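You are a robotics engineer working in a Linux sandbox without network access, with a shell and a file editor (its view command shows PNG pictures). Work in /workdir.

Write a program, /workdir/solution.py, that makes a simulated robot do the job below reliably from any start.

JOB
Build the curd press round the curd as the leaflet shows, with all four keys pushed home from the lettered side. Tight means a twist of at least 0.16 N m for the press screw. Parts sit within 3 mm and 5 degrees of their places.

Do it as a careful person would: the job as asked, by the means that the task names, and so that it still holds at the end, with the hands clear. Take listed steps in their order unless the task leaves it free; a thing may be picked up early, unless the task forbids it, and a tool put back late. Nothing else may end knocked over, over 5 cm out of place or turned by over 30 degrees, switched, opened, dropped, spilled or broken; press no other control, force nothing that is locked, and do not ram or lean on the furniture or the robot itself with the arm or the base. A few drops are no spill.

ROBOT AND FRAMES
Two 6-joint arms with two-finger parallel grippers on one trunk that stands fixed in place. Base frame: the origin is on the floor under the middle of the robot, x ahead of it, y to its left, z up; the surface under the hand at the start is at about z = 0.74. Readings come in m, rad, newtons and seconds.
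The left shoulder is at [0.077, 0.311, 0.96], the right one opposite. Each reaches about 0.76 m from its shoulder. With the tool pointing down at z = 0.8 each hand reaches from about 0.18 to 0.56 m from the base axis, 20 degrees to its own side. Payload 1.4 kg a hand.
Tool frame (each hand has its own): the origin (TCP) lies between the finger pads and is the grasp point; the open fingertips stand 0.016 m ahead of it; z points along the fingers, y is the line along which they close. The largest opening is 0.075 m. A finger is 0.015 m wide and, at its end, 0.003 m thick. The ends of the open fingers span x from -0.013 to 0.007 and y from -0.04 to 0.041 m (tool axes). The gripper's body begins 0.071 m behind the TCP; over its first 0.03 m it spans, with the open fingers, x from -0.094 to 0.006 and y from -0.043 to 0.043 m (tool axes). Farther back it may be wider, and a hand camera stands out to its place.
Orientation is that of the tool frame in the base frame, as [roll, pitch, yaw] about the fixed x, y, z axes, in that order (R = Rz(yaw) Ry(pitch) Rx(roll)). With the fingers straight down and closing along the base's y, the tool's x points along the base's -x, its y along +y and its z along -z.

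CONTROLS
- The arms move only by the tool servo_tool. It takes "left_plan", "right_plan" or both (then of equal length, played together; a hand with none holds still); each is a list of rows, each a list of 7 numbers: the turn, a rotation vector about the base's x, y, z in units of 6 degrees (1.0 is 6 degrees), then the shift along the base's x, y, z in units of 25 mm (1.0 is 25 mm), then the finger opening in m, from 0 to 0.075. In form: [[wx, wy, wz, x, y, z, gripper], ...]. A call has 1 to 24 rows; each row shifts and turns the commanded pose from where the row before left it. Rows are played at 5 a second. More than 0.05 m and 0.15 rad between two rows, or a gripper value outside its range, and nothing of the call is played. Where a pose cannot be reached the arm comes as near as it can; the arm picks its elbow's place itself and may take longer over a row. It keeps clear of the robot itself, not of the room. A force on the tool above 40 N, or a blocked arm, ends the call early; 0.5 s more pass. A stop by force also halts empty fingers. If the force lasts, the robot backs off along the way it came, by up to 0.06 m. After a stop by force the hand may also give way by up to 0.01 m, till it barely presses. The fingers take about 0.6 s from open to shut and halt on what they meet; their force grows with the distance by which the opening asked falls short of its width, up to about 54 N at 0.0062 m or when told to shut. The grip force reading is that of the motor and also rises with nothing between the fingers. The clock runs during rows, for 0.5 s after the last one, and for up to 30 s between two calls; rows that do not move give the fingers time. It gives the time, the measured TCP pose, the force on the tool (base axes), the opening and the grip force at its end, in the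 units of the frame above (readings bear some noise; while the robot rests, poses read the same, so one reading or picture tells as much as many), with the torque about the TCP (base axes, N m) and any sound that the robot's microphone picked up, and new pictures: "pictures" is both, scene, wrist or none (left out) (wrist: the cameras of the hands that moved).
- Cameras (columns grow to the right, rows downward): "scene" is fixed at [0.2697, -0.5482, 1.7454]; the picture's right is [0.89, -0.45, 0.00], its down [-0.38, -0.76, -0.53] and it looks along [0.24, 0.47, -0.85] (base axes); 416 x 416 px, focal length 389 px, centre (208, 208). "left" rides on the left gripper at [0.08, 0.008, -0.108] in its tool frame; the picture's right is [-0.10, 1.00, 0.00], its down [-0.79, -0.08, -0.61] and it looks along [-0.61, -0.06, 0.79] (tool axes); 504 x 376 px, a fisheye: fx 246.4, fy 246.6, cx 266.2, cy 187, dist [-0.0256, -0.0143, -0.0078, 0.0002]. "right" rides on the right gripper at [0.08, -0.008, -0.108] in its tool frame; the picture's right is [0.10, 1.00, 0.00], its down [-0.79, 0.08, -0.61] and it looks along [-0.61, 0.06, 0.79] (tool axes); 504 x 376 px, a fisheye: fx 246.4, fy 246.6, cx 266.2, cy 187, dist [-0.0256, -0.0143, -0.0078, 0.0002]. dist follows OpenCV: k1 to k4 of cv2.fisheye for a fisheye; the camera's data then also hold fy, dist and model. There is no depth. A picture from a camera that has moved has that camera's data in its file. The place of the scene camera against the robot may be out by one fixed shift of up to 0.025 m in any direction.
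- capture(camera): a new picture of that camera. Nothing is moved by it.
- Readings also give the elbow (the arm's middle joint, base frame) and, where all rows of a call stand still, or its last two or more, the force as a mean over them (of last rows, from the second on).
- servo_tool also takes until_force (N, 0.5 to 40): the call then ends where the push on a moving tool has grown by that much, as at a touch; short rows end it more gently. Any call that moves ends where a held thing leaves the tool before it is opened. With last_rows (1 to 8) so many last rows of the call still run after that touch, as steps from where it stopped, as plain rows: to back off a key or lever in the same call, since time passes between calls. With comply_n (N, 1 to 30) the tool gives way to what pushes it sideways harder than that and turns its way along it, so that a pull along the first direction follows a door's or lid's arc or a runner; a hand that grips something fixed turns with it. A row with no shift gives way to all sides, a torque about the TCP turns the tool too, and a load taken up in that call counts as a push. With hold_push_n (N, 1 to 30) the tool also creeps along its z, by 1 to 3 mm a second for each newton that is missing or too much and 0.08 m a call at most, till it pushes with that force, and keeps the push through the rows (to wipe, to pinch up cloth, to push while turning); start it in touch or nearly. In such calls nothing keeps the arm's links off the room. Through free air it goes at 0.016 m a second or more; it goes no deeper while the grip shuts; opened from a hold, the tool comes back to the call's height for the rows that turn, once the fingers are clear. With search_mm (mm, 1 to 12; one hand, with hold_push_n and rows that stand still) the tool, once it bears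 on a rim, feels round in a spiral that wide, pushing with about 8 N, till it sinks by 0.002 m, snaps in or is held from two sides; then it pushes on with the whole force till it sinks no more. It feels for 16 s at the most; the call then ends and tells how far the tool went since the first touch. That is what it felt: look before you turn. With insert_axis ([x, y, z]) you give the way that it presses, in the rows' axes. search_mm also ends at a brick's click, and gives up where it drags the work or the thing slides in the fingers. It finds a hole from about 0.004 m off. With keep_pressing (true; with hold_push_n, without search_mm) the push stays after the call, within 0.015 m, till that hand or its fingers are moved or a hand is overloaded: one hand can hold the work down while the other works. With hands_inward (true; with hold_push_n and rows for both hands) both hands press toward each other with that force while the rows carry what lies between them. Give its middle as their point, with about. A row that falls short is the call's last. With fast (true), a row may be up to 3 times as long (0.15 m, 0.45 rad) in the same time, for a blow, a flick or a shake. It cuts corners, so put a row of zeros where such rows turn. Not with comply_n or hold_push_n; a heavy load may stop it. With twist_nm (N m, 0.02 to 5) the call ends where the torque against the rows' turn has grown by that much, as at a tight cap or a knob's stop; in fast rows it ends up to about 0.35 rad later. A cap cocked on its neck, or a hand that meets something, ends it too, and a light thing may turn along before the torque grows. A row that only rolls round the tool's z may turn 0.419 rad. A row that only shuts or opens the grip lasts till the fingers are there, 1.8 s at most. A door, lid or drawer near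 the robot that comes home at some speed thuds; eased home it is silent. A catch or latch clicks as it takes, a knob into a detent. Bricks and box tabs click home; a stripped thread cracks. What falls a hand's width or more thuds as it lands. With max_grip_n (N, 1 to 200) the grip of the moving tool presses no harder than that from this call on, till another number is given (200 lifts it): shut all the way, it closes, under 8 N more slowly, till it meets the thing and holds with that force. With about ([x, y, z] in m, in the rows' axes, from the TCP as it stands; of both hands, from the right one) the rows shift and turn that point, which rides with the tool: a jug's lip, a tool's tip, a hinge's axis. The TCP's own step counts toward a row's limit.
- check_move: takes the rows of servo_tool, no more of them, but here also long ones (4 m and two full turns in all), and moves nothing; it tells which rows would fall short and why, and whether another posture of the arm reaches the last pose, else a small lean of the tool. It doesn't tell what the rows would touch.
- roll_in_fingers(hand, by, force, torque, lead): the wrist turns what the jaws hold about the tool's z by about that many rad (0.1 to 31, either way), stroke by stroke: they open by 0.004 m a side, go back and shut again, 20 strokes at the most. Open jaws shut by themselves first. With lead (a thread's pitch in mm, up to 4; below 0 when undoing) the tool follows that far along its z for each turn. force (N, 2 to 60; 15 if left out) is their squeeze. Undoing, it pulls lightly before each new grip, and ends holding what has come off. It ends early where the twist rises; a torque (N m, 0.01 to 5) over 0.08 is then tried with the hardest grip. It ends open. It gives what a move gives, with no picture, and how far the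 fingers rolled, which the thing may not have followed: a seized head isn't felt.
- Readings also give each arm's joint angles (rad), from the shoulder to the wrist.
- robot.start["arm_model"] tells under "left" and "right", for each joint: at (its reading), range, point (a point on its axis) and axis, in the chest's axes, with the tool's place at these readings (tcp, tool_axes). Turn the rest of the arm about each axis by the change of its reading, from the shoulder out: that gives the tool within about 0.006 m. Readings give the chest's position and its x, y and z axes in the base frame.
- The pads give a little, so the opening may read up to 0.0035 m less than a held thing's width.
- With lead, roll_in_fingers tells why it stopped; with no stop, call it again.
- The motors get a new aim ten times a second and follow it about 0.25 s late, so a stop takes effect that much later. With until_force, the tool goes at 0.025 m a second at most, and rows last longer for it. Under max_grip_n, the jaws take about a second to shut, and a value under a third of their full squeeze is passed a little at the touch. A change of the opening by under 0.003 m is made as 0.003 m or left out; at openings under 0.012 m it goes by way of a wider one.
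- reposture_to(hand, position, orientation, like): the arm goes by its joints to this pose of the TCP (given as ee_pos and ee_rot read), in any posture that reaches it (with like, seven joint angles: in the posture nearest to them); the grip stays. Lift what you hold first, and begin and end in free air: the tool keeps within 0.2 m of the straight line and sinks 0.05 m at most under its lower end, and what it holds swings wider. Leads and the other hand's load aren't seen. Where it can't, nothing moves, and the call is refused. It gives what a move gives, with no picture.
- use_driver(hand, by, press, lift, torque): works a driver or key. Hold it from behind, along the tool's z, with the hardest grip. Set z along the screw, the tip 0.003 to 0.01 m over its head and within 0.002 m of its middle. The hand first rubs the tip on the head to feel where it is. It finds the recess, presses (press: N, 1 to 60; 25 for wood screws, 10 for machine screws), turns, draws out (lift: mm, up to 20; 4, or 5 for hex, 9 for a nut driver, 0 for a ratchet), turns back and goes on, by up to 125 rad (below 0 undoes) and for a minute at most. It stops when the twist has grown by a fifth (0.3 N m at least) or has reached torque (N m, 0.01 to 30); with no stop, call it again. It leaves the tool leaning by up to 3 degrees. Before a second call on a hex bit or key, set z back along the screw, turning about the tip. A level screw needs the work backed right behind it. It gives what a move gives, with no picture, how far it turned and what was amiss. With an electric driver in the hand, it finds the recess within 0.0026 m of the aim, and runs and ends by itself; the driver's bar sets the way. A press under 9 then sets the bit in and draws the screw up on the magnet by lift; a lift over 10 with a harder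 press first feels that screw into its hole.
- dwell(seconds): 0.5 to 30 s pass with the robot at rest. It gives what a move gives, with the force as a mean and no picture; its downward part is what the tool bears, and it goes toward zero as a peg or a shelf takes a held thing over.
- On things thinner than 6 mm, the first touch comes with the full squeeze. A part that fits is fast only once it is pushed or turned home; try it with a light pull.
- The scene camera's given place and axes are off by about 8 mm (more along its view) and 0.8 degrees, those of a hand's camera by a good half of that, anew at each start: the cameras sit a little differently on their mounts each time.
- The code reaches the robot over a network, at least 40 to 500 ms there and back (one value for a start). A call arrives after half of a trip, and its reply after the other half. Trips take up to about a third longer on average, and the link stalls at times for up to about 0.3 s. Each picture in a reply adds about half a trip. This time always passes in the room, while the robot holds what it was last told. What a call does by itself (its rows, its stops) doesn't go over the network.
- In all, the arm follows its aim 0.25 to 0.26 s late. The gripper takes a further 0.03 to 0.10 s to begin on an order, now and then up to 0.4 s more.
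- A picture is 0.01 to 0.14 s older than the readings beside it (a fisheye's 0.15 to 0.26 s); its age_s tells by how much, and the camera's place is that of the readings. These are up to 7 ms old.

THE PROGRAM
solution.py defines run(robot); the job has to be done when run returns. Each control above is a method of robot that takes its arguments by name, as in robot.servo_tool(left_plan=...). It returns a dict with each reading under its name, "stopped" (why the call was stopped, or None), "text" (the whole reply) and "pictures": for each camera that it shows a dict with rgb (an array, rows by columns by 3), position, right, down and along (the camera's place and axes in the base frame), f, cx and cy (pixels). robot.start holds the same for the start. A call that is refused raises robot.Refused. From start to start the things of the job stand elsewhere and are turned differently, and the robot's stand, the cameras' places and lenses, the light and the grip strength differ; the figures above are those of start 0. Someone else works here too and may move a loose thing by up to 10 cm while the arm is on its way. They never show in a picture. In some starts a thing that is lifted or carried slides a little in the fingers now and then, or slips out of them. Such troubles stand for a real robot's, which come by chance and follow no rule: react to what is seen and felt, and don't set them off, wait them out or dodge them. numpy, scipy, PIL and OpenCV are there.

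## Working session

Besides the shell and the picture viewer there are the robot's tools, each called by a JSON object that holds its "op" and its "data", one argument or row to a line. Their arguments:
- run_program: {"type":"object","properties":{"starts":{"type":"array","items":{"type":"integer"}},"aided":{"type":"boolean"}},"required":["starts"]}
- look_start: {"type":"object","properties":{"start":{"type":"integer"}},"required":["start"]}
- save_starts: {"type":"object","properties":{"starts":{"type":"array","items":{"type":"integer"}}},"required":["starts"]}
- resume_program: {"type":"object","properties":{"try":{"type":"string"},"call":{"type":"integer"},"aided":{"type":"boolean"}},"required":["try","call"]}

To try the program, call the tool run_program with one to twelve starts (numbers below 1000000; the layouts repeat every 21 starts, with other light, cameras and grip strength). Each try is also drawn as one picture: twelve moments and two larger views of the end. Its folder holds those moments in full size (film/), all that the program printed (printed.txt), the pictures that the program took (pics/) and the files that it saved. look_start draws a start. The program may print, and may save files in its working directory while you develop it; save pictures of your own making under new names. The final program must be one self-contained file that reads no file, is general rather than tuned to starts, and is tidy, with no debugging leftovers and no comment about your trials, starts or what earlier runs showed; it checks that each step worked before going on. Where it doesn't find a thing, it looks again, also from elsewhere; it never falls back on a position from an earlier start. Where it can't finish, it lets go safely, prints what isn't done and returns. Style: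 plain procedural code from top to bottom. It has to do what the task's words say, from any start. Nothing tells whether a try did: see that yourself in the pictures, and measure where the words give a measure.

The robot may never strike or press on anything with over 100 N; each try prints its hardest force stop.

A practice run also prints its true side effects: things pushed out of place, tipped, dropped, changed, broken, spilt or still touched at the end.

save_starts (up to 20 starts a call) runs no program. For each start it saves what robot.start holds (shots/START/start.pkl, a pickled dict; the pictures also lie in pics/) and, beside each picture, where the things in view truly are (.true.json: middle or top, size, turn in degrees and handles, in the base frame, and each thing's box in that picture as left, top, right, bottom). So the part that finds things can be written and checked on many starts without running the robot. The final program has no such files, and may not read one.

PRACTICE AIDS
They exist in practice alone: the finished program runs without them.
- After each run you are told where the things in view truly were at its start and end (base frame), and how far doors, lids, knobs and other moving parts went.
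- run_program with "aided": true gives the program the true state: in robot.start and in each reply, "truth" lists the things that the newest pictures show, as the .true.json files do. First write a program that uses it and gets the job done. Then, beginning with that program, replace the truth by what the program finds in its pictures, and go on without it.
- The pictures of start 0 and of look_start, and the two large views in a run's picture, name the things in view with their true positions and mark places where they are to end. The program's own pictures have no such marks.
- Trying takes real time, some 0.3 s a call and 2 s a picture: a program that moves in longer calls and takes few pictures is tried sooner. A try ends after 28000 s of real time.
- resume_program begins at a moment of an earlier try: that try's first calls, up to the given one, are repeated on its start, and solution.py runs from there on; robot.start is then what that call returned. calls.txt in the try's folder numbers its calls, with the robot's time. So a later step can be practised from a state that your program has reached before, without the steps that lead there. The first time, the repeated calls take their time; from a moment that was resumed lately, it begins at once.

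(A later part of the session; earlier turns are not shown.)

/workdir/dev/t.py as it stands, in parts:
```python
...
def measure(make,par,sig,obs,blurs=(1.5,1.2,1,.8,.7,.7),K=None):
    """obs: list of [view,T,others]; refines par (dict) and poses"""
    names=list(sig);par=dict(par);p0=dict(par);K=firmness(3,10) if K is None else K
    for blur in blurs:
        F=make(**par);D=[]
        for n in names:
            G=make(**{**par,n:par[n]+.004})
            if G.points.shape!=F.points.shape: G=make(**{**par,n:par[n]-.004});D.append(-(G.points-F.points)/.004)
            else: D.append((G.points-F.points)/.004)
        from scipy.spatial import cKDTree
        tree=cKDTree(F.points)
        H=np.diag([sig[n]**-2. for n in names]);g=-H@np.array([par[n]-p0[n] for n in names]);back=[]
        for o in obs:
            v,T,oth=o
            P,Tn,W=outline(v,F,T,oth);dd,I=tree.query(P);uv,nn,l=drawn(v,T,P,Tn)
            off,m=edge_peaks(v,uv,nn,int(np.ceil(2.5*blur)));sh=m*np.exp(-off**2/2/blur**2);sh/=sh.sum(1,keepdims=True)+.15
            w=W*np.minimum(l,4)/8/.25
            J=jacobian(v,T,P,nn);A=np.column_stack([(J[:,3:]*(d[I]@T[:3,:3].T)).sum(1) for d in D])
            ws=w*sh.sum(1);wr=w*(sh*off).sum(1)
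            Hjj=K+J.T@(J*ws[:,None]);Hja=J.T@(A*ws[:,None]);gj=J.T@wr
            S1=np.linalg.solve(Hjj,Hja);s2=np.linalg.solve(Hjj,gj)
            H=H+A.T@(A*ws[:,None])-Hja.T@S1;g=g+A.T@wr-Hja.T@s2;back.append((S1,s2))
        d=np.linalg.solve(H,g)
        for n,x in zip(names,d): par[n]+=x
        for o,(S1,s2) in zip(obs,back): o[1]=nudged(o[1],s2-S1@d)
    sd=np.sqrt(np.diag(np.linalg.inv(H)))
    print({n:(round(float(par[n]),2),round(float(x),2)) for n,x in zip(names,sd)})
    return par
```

View /workdir/tmp/a.png

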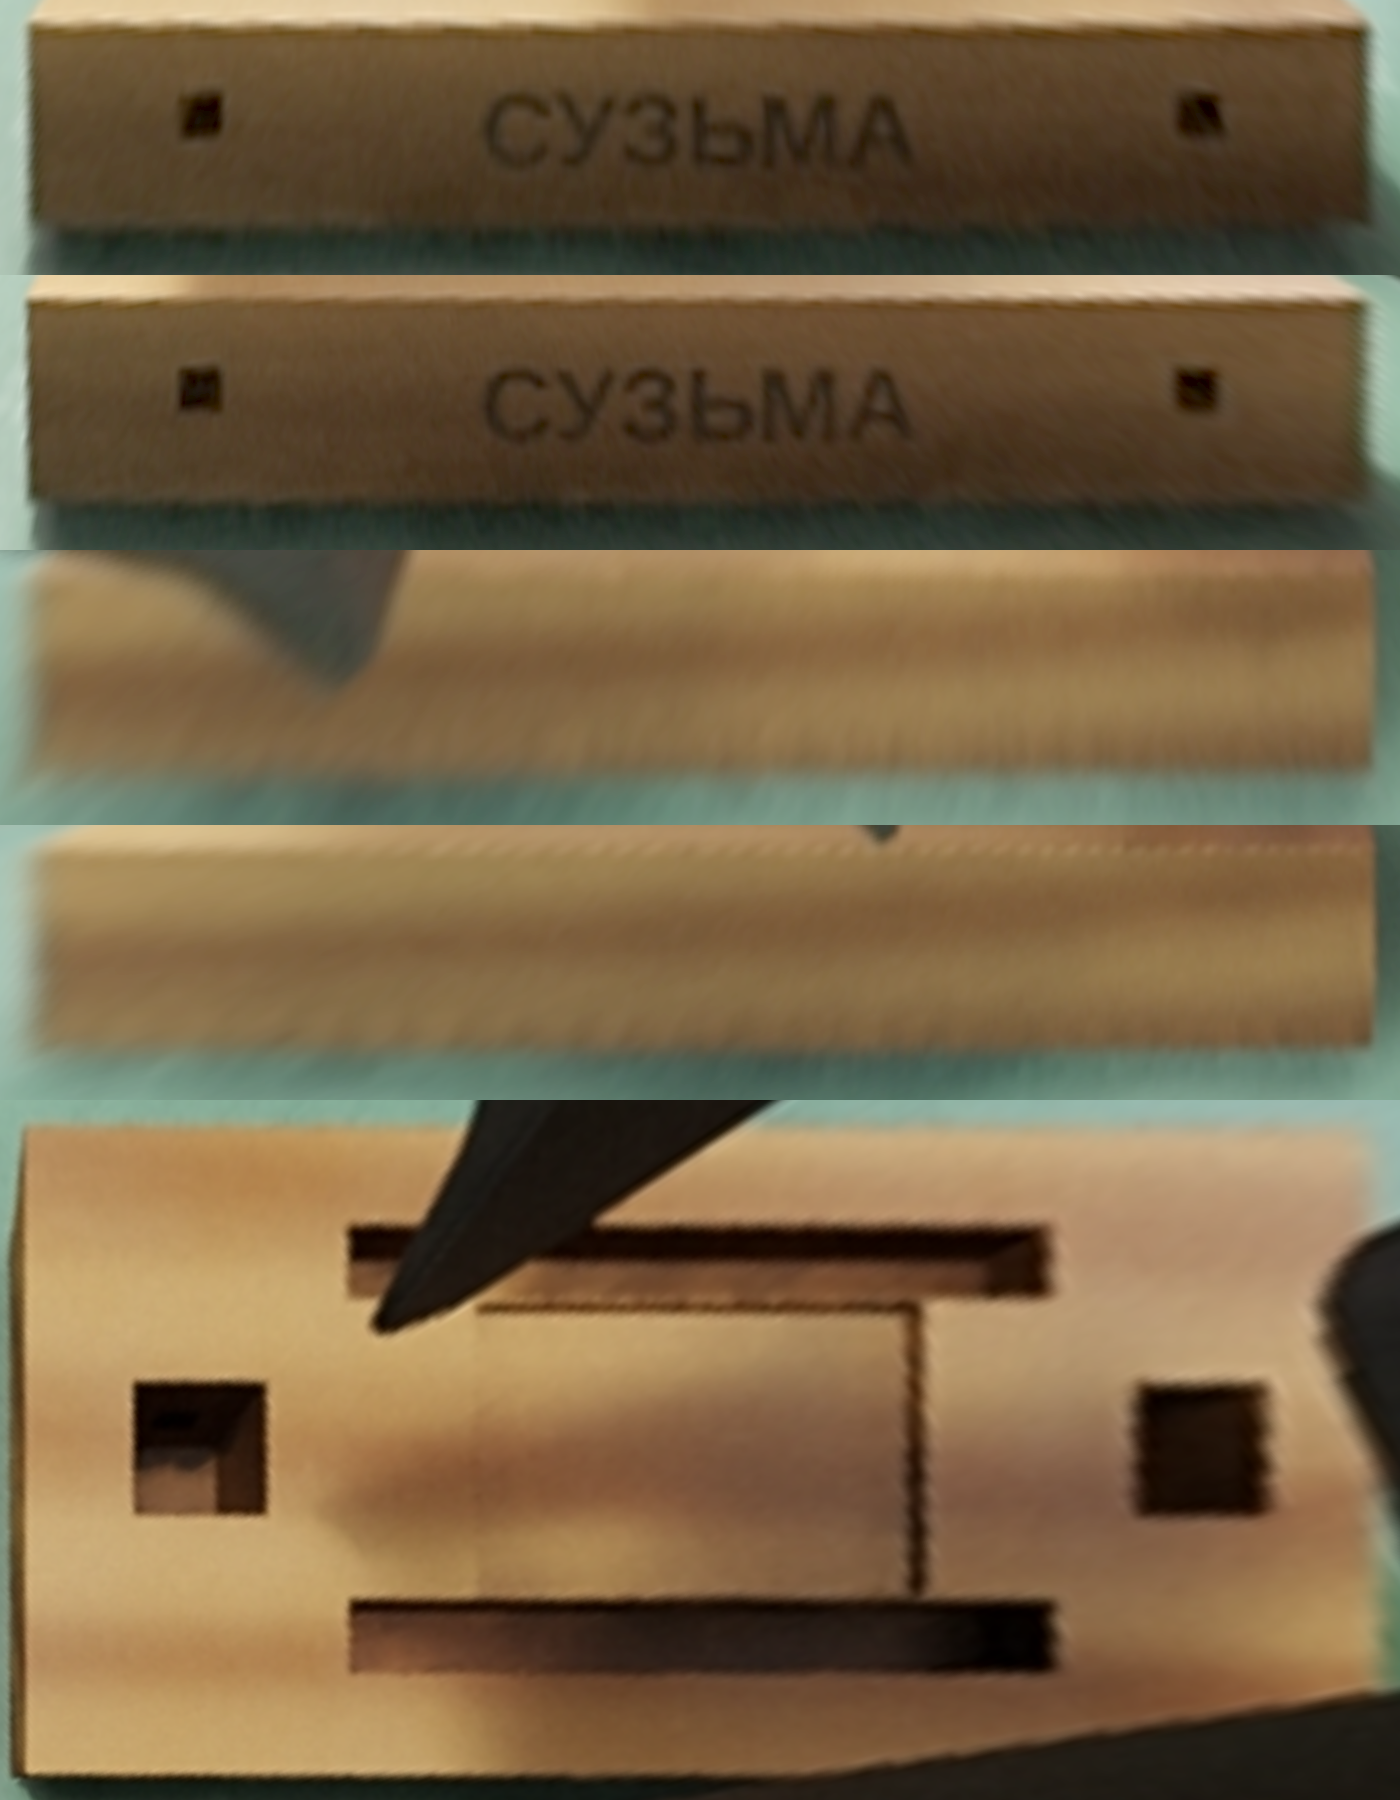

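```bash
cd /workdir; cat >> dev/t.py <<'EOF'
if os.path.exists('/workdir/tmp/a.png'): os.remove('/workdir/tmp/a.png')
EOF
sed -i 's/names=list(sig);par=dict(par);/names=list(sig);par={k:x+.0137*(i+1) for i,(k,x) in enumerate(par.items())};/' dev/t.py
python3 dev/m_parts.py plate gb eb fol pad
```

```text
plate {'W': (56.08, 0.21), 'H': (3.71, 0.38), 'p': (12.13, 0.02), 'gw': (3.03, 0.05), 'gd': (4.66, 0.24)}
gb {'W': (14.28, 0.07), 'H': (75.47, 0.75), 'gx': (49.93, 0.16), 'gw': (10.68, 0.28), 'gd': (5.21, 0.14)}
eb {'W': (8.44, 0.12), 'H': (62.15, 0.94)}
fol {'W': (59.02, 0.16), 'h': (9.42, 0.28), 'H': (28.49, 0.39), 'r': (15.91, 0.06), 'ri': (9.14, 0.08)}
pad {'H': (18.4, 0.85)}
```

View /workdir/tmp/a.png

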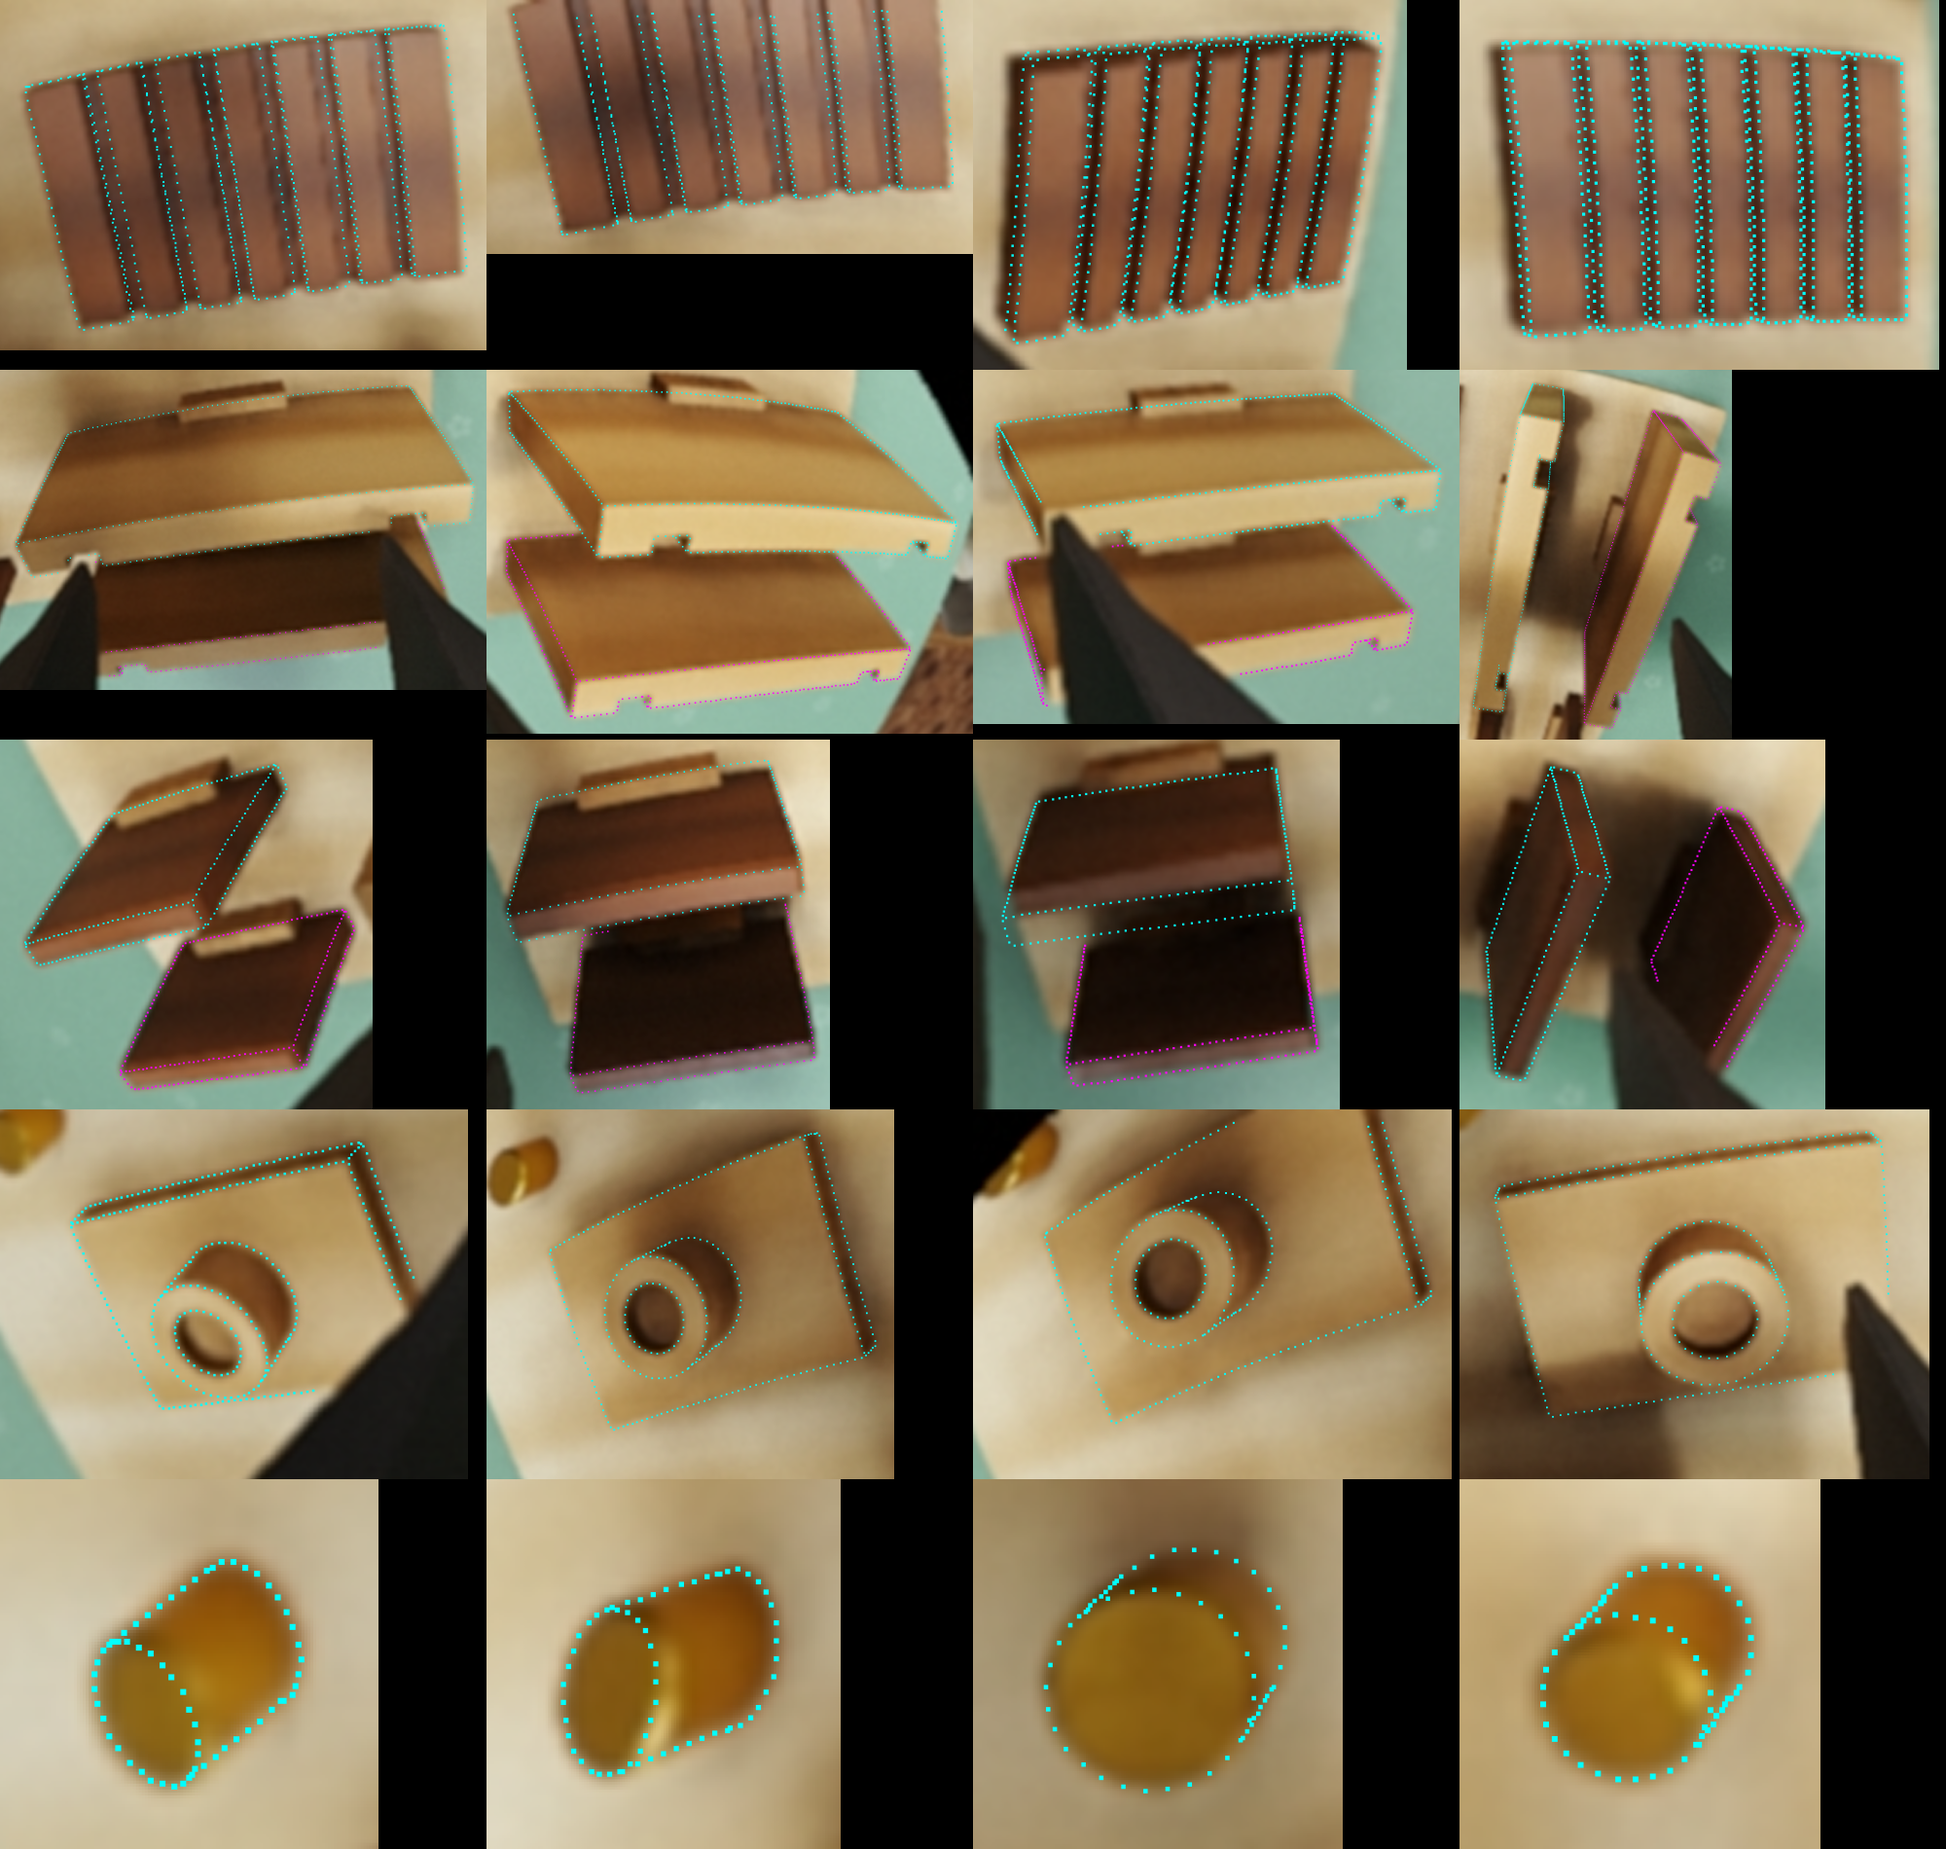

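```bash
cd /workdir; ls -la . src dev runs; wc -l src/*.py dev/*.py
```

```text
.:
total 48
drwxr-xr-x  9 agent agent 4096 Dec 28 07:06 .
drwxr-xr-x 22 root  root  4096 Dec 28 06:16 ..
drwxr-xr-x  2 agent agent 4096 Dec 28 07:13 dev
drwxr-xr-x  2 agent agent 4096 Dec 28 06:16 pics
drwxr-xr-x 12 agent agent 4096 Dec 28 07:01 runs
drwxr-xr-x 22 agent agent 4096 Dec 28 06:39 shots
-rw-r--r--  1 agent agent 4658 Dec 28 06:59 solution.py
drwxr-xr-x  2 agent agent 4096 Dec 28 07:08 src
drwxr-xr-x  3 agent agent 4096 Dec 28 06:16 start0
drwxr-xr-x  2 agent agent 4096 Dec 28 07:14 tmp

dev:
total 200
drwxr-xr-x 2 agent agent   4096 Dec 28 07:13 .
drwxr-xr-x 9 agent agent   4096 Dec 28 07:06 ..
-rw-r--r-- 1 agent agent 143642 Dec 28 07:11 calib0.pkl
-rw-r--r-- 1 agent agent   1539 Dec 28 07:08 calib0.py
-rw-r--r-- 1 agent agent   1190 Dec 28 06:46 cam.py
-rw-r--r-- 1 agent agent   1549 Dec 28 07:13 close0.py
-rw-r--r-- 1 agent agent   2954 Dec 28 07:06 fingers.py
-rw-r--r-- 1 agent agent   2121 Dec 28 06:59 kin.py
-rw-r--r-- 1 agent agent   1576 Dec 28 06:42 lib0.py
-rw-r--r-- 1 agent agent   1235 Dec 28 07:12 m_base.py
-rw-r--r-- 1 agent agent   3680 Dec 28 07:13 m_parts.py
-rw-r--r-- 1 agent agent   6773 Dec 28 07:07 mounts.pkl
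-rw-r--r-- 1 agent agent    542 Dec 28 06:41 sheet.py
-rw-r--r-- 1 agent agent   3818 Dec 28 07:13 t.py

runs:
total 48
drwxr-xr-x 12 agent agent 4096 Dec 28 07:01 .
drwxr-xr-x  9 agent agent 4096 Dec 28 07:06 ..
drwxr-xr-x  3 agent agent 4096 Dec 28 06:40 002_start1
drwxr-xr-x  4 agent agent 4096 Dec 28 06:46 003_start0
drwxr-xr-x  4 agent agent 4096 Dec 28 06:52 004_start0
drwxr-xr-x  4 agent agent 4096 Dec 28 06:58 005_start0
drwxr-xr-x  4 agent agent 4096 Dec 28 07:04 006_start1
drwxr-xr-x  4 agent agent 4096 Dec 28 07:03 006_start10
drwxr-xr-x  4 agent agent 4096 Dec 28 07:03 006_start13
drwxr-xr-x  4 agent agent 4096 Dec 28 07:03 006_start3
drwxr-xr-x  4 agent agent 4096 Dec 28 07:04 006_start5
drwxr-xr-x  4 agent agent 4096 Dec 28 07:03 006_start6

src:
total 40
drwxr-xr-x 2 agent agent  4096 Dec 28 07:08 .
drwxr-xr-x 9 agent agent  4096 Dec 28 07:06 ..
-rw-r--r-- 1 agent agent  4464 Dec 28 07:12 a_geom.py
-rw-r--r-- 1 agent agent  3992 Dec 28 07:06 b_shapes.py
-rw-r--r-- 1 agent agent   287 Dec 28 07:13 c_parts.py
-rw-r--r-- 1 agent agent 10698 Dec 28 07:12 d_vision.py
-rw-r--r-- 1 agent agent  1873 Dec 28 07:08 e_hand.py
  153 src/a_geom.py
   80 src/b_shapes.py
    6 src/c_parts.py
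  214 src/d_vision.py
   33 src/e_hand.py
   25 dev/calib0.py
   22 dev/cam.py
   25 dev/close0.py
   55 dev/fingers.py
   43 dev/kin.py
   29 dev/lib0.py
   18 dev/m_base.py
   54 dev/m_parts.py
   13 dev/sheet.py
   59 dev/t.py
  829 total
```

```bash
cd /workdir; cat src/a_geom.py src/b_shapes.py src/c_parts.py
```

```text
"""Builds the curd press of the leaflet round the curd.

Every part is found by fitting its edges in the pictures of the hand cameras, and is put in its
place relative to the press base as seen in the same picture. Poses are 4 x 4 matrices, in m and rad.
"""
import itertools
from types import SimpleNamespace

import cv2
import numpy as np
from scipy.optimize import least_squares
from scipy.spatial.transform import Rotation

cv2.setNumThreads(1)

MM = 0.001
DEG = np.pi / 180
TABLE = 0.74
TRAY = 0.75
HANDS = ("left", "right")
SIDE = {"left": 1, "right": -1}
OTHER = {"left": "right", "right": "left"}
X, Y, Z = np.eye(3)
DOWN = np.diag([-1.0, 1.0, -1.0])


# ---------------------------------------------------------------- poses

def rx(a):
    return np.array([[1, 0, 0], [0, np.cos(a), -np.sin(a)], [0, np.sin(a), np.cos(a)]])


def ry(a):
    return np.array([[np.cos(a), 0, np.sin(a)], [0, 1, 0], [-np.sin(a), 0, np.cos(a)]])


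def rz(a):
    return np.array([[np.cos(a), -np.sin(a), 0], [np.sin(a), np.cos(a), 0], [0, 0, 1]])


def turn(vector):
    return cv2.Rodrigues(np.asarray(vector, float).reshape(3, 1))[0]


def turn_of(R):
    return Rotation.from_matrix(R[:3, :3]).as_rotvec()


def frame(p=(0, 0, 0), R=None):
    T = np.eye(4)
    T[:3, 3] = p
    if R is not None:
        T[:3, :3] = R
    return T


def inv(T):
    return frame(-T[:3, :3].T @ T[:3, 3], T[:3, :3].T)


def carry(T, points):
    return np.asarray(points, float) @ T[:3, :3].T + T[:3, 3]


def shifted(T, by):
    return frame(T[:3, 3] + by, T[:3, :3])


def nudged(T, six):
    """T turned about its own origin by six[:3] and shifted by six[3:], both in the outer axes."""
    return frame(T[:3, 3] + six[3:], turn(six[:3]) @ T[:3, :3])


def gap(A, B):
    """The nudge that takes A to B."""
    return np.r_[turn_of(B[:3, :3] @ A[:3, :3].T), B[:3, 3] - A[:3, 3]]


def yaw_of(T):
    return np.arctan2(T[1, 0], T[0, 0])


def wrap(a, period=2 * np.pi):
    return (a + period / 2) % period - period / 2


def norm(v):
    return float(np.linalg.norm(v))


def aim(yaw, lean=0.0):
    """Tool orientation: fingers down, leaning by lean toward the direction yaw."""
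    return rz(yaw) @ ry(-lean) @ DOWN


# ---------------------------------------------------------------- the arms' kinematics

JOINT_LOW = np.array([-2.58, -1.53, 0.24, -1.536, 0.035, -2.059])
JOINT_HIGH = np.array([3.01, 2.05, 3.05, 1.536, 3.107, 2.059])
UPPER_ARM = np.array([0, 0, 0.264])
FOREARM = np.array([0.245, 0, 0.06])
WRIST = 0.074
WRIST_TO_TCP = np.array([0.044, 0, 0.1663])


def shoulder(hand):
    return np.array([0.06, 0.3 * SIDE[hand], 0.96])


def forward(hand, q):
    s = SIDE[hand]
    R = rz(-s * q[0])
    p = shoulder(hand) + 0.02 * R[:, 0]
    for angle, link in ((q[1], UPPER_ARM), (q[2] - np.pi / 2, FOREARM), (q[3] - np.pi / 2, -WRIST * Z)):
        R = R @ ry(angle)
        p = p + R @ link
    R = R @ rx(s * (q[4] - np.pi / 2)) @ rz(s * q[5]) @ DOWN
    return frame(p + R @ WRIST_TO_TCP, R)


def joints_for(hand, T):
    """Joint angles for the tool pose T, or None where the arm is too short."""
    s = SIDE[hand]
    w = T[:3, 3] - T[:3, :3] @ WRIST_TO_TCP - shoulder(hand)
    heading = np.arctan2(w[1], w[0])
    M = rz(-heading) @ T[:3, :3] @ DOWN
    pitch = np.arctan2(M[0, 2], M[2, 2])
    x, z = np.hypot(w[0], w[1]) - 0.02 + WRIST * np.sin(pitch), w[2] + WRIST * np.cos(pitch)
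    a, b = UPPER_ARM[2], np.hypot(FOREARM[0], FOREARM[2])
    cosine = (x * x + z * z - a * a - b * b) / (2 * a * b)
    if abs(cosine) > 1:
        return None
    bend = np.arccos(cosine)
    lift = np.arctan2(x, z) - np.arctan2(b * np.sin(bend), a + b * cosine)
    elbow = bend + np.arctan2(FOREARM[2], FOREARM[0])
    return np.array([-s * heading, lift, elbow, pitch - lift - elbow + np.pi,
                     np.pi / 2 - s * np.arcsin(np.clip(M[1, 2], -1, 1)), s * np.arctan2(M[1, 0], M[1, 1])])


def leeway(hand, T):
    """How far, in rad, the nearest joint is from its limit at the tool pose T; below 0 out of reach."""
    q = joints_for(hand, T)
    return -1.0 if q is None else float(min((q - JOINT_LOW).min(), (JOINT_HIGH - q).min()))


def nominal_mount(hand):
    s = SIDE[hand]
    along = np.array([-0.61, -0.061 * s, 0.79])
    along /= norm(along)
    right = np.array([-0.1 * s, 1, 0])
    right = right - along * (right @ along)
    right /= norm(right)
    return frame([0.08, 0.008 * s, -0.108], np.column_stack([right, np.cross(along, right), along]))


# ---------------------------------------------------------------- shapes of the parts (sizes in mm)

def block(length, width, bottom, top, x=0.0, y=0.0):
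    return np.array([[x - length / 2, y - width / 2, bottom], [x + length / 2, y + width / 2, top]]) * MM


def merged_boxes(full, grid):
    """Few boxes that together cover the filled cells of a grid."""
    left, boxes = full.copy(), []
    while left.any():
        low = np.argwhere(left)[0]
        high = low + 1
        for axis in range(3):
            while high[axis] < full.shape[axis]:
                high[axis] += 1
                if not full[tuple(map(slice, low, high))].all():
                    high[axis] -= 1
                    break
        left[tuple(map(slice, low, high))] = False
        boxes.append([[grid[a][low[a]] for a in range(3)], [grid[a][high[a]] for a in range(3)]])
    return np.array(boxes)


def shape(blocks, holes=(), rounds=(), lines=(), skip=(), step=2.0):
    """Edge points and solid boxes of a part made of blocks less holes, plus upright cylinders.

    rounds are (x, y, radius, bottom, top); one with bottom == top is only a circle. lines are further
    edges, and no edges are kept inside the blocks of skip.
    """
    points, tangents, weights, boxes = [], [], [], []

    def add_line(a, b, weight):
        n = max(1, round(norm(b - a) / (step * MM)))
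        points.extend(a + (b - a) * (np.arange(n)[:, None] + 0.5) / n)
        tangents.extend([(b - a) / n] * n)
        weights.extend([weight] * n)

    if len(blocks):
        grid = [np.unique(np.round([b[:, a] for b in (*blocks, *holes)], 6)) for a in range(3)]
        middles = np.stack(np.meshgrid(*[(g[1:] + g[:-1]) / 2 for g in grid], indexing="ij"), -1)
        full = inside(middles, blocks) & ~inside(middles, holes)
        boxes = list(merged_boxes(full, grid))
        for axis in range(3):
            order = [axis, (axis + 1) % 3, (axis + 2) % 3]
            cells = np.pad(full.transpose(order), ((0, 0), (1, 1), (1, 1))).astype(int)
            around = cells[:, 1:, 1:] + cells[:, :-1, 1:] + cells[:, 1:, :-1] + cells[:, :-1, :-1]
            for count, weight in ((1, 1.0), (3, 0.3)):
                change = np.diff(np.pad(around == count, ((1, 1), (0, 0), (0, 0))).astype(int), axis=0)
                starts, ends = (np.argwhere(change.transpose(1, 2, 0) == c) for c in (1, -1))
                for (j, k, first), (_, _, last) in zip(starts, ends):
                    a, b = np.zeros((2, 3))
                    a[order] = grid[axis][first], grid[order[1]][j], grid[order[2]][k]
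                    b[order] = grid[axis][last], grid[order[1]][j], grid[order[2]][k]
                    add_line(a, b, weight)
    for a, b in lines:
        add_line(np.array(a) * MM, np.array(b) * MM, 1.0)
    tubes = []
    for x, y, radius, bottom, top in rounds:
        n = max(16, round(2 * np.pi * radius / step))
        ring = np.column_stack([np.cos(np.arange(n) * 2 * np.pi / n), np.sin(np.arange(n) * 2 * np.pi / n), np.zeros(n)])
        for z, weight in {bottom: 0.5, top: 1.0}.items():
            points.extend((ring * radius + [x, y, z]) * MM)
            tangents.extend(np.cross(Z, ring) * radius * MM * 2 * np.pi / n)
            weights.extend([weight] * n)
        if top > bottom:
            tubes.append(np.array([x, y, radius, bottom, top]) * MM)
            boxes += [block(2 * radius * np.cos(a), 2 * radius * np.sin(a), bottom, top, x, y) for a in np.array([15, 45, 75]) * DEG]
    points, boxes = np.array(points), np.array(boxes)
    keep = ~inside(points, skip)
    return SimpleNamespace(points=points[keep], tangents=np.array(tangents)[keep], weights=np.array(weights)[keep],
                           boxes=boxes, tubes=tubes, low=boxes[:, 0].min(0), high=boxes[:, 1].max(0))


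def inside(points, boxes):
    result = np.zeros(points.shape[:-1], bool)
    for low, high in boxes:
        result |= ((points >= low - 1e-7) & (points <= high + 1e-7)).all(-1)
    return result


BOTH = (-1, 1)
BASE = shape([block(270, 130, -40, 0)],
             [block(26.2, 26.2, -32, 1, x=100 * s) for s in BOTH] + [block(140.6, 14.5, -12, 1, y=37.4 * s) for s in BOTH]
             + [block(90, 62, -4, 1)] + [block(9, 110, -23, -13, x=100 * s, y=-20) for s in BOTH], step=4)
```

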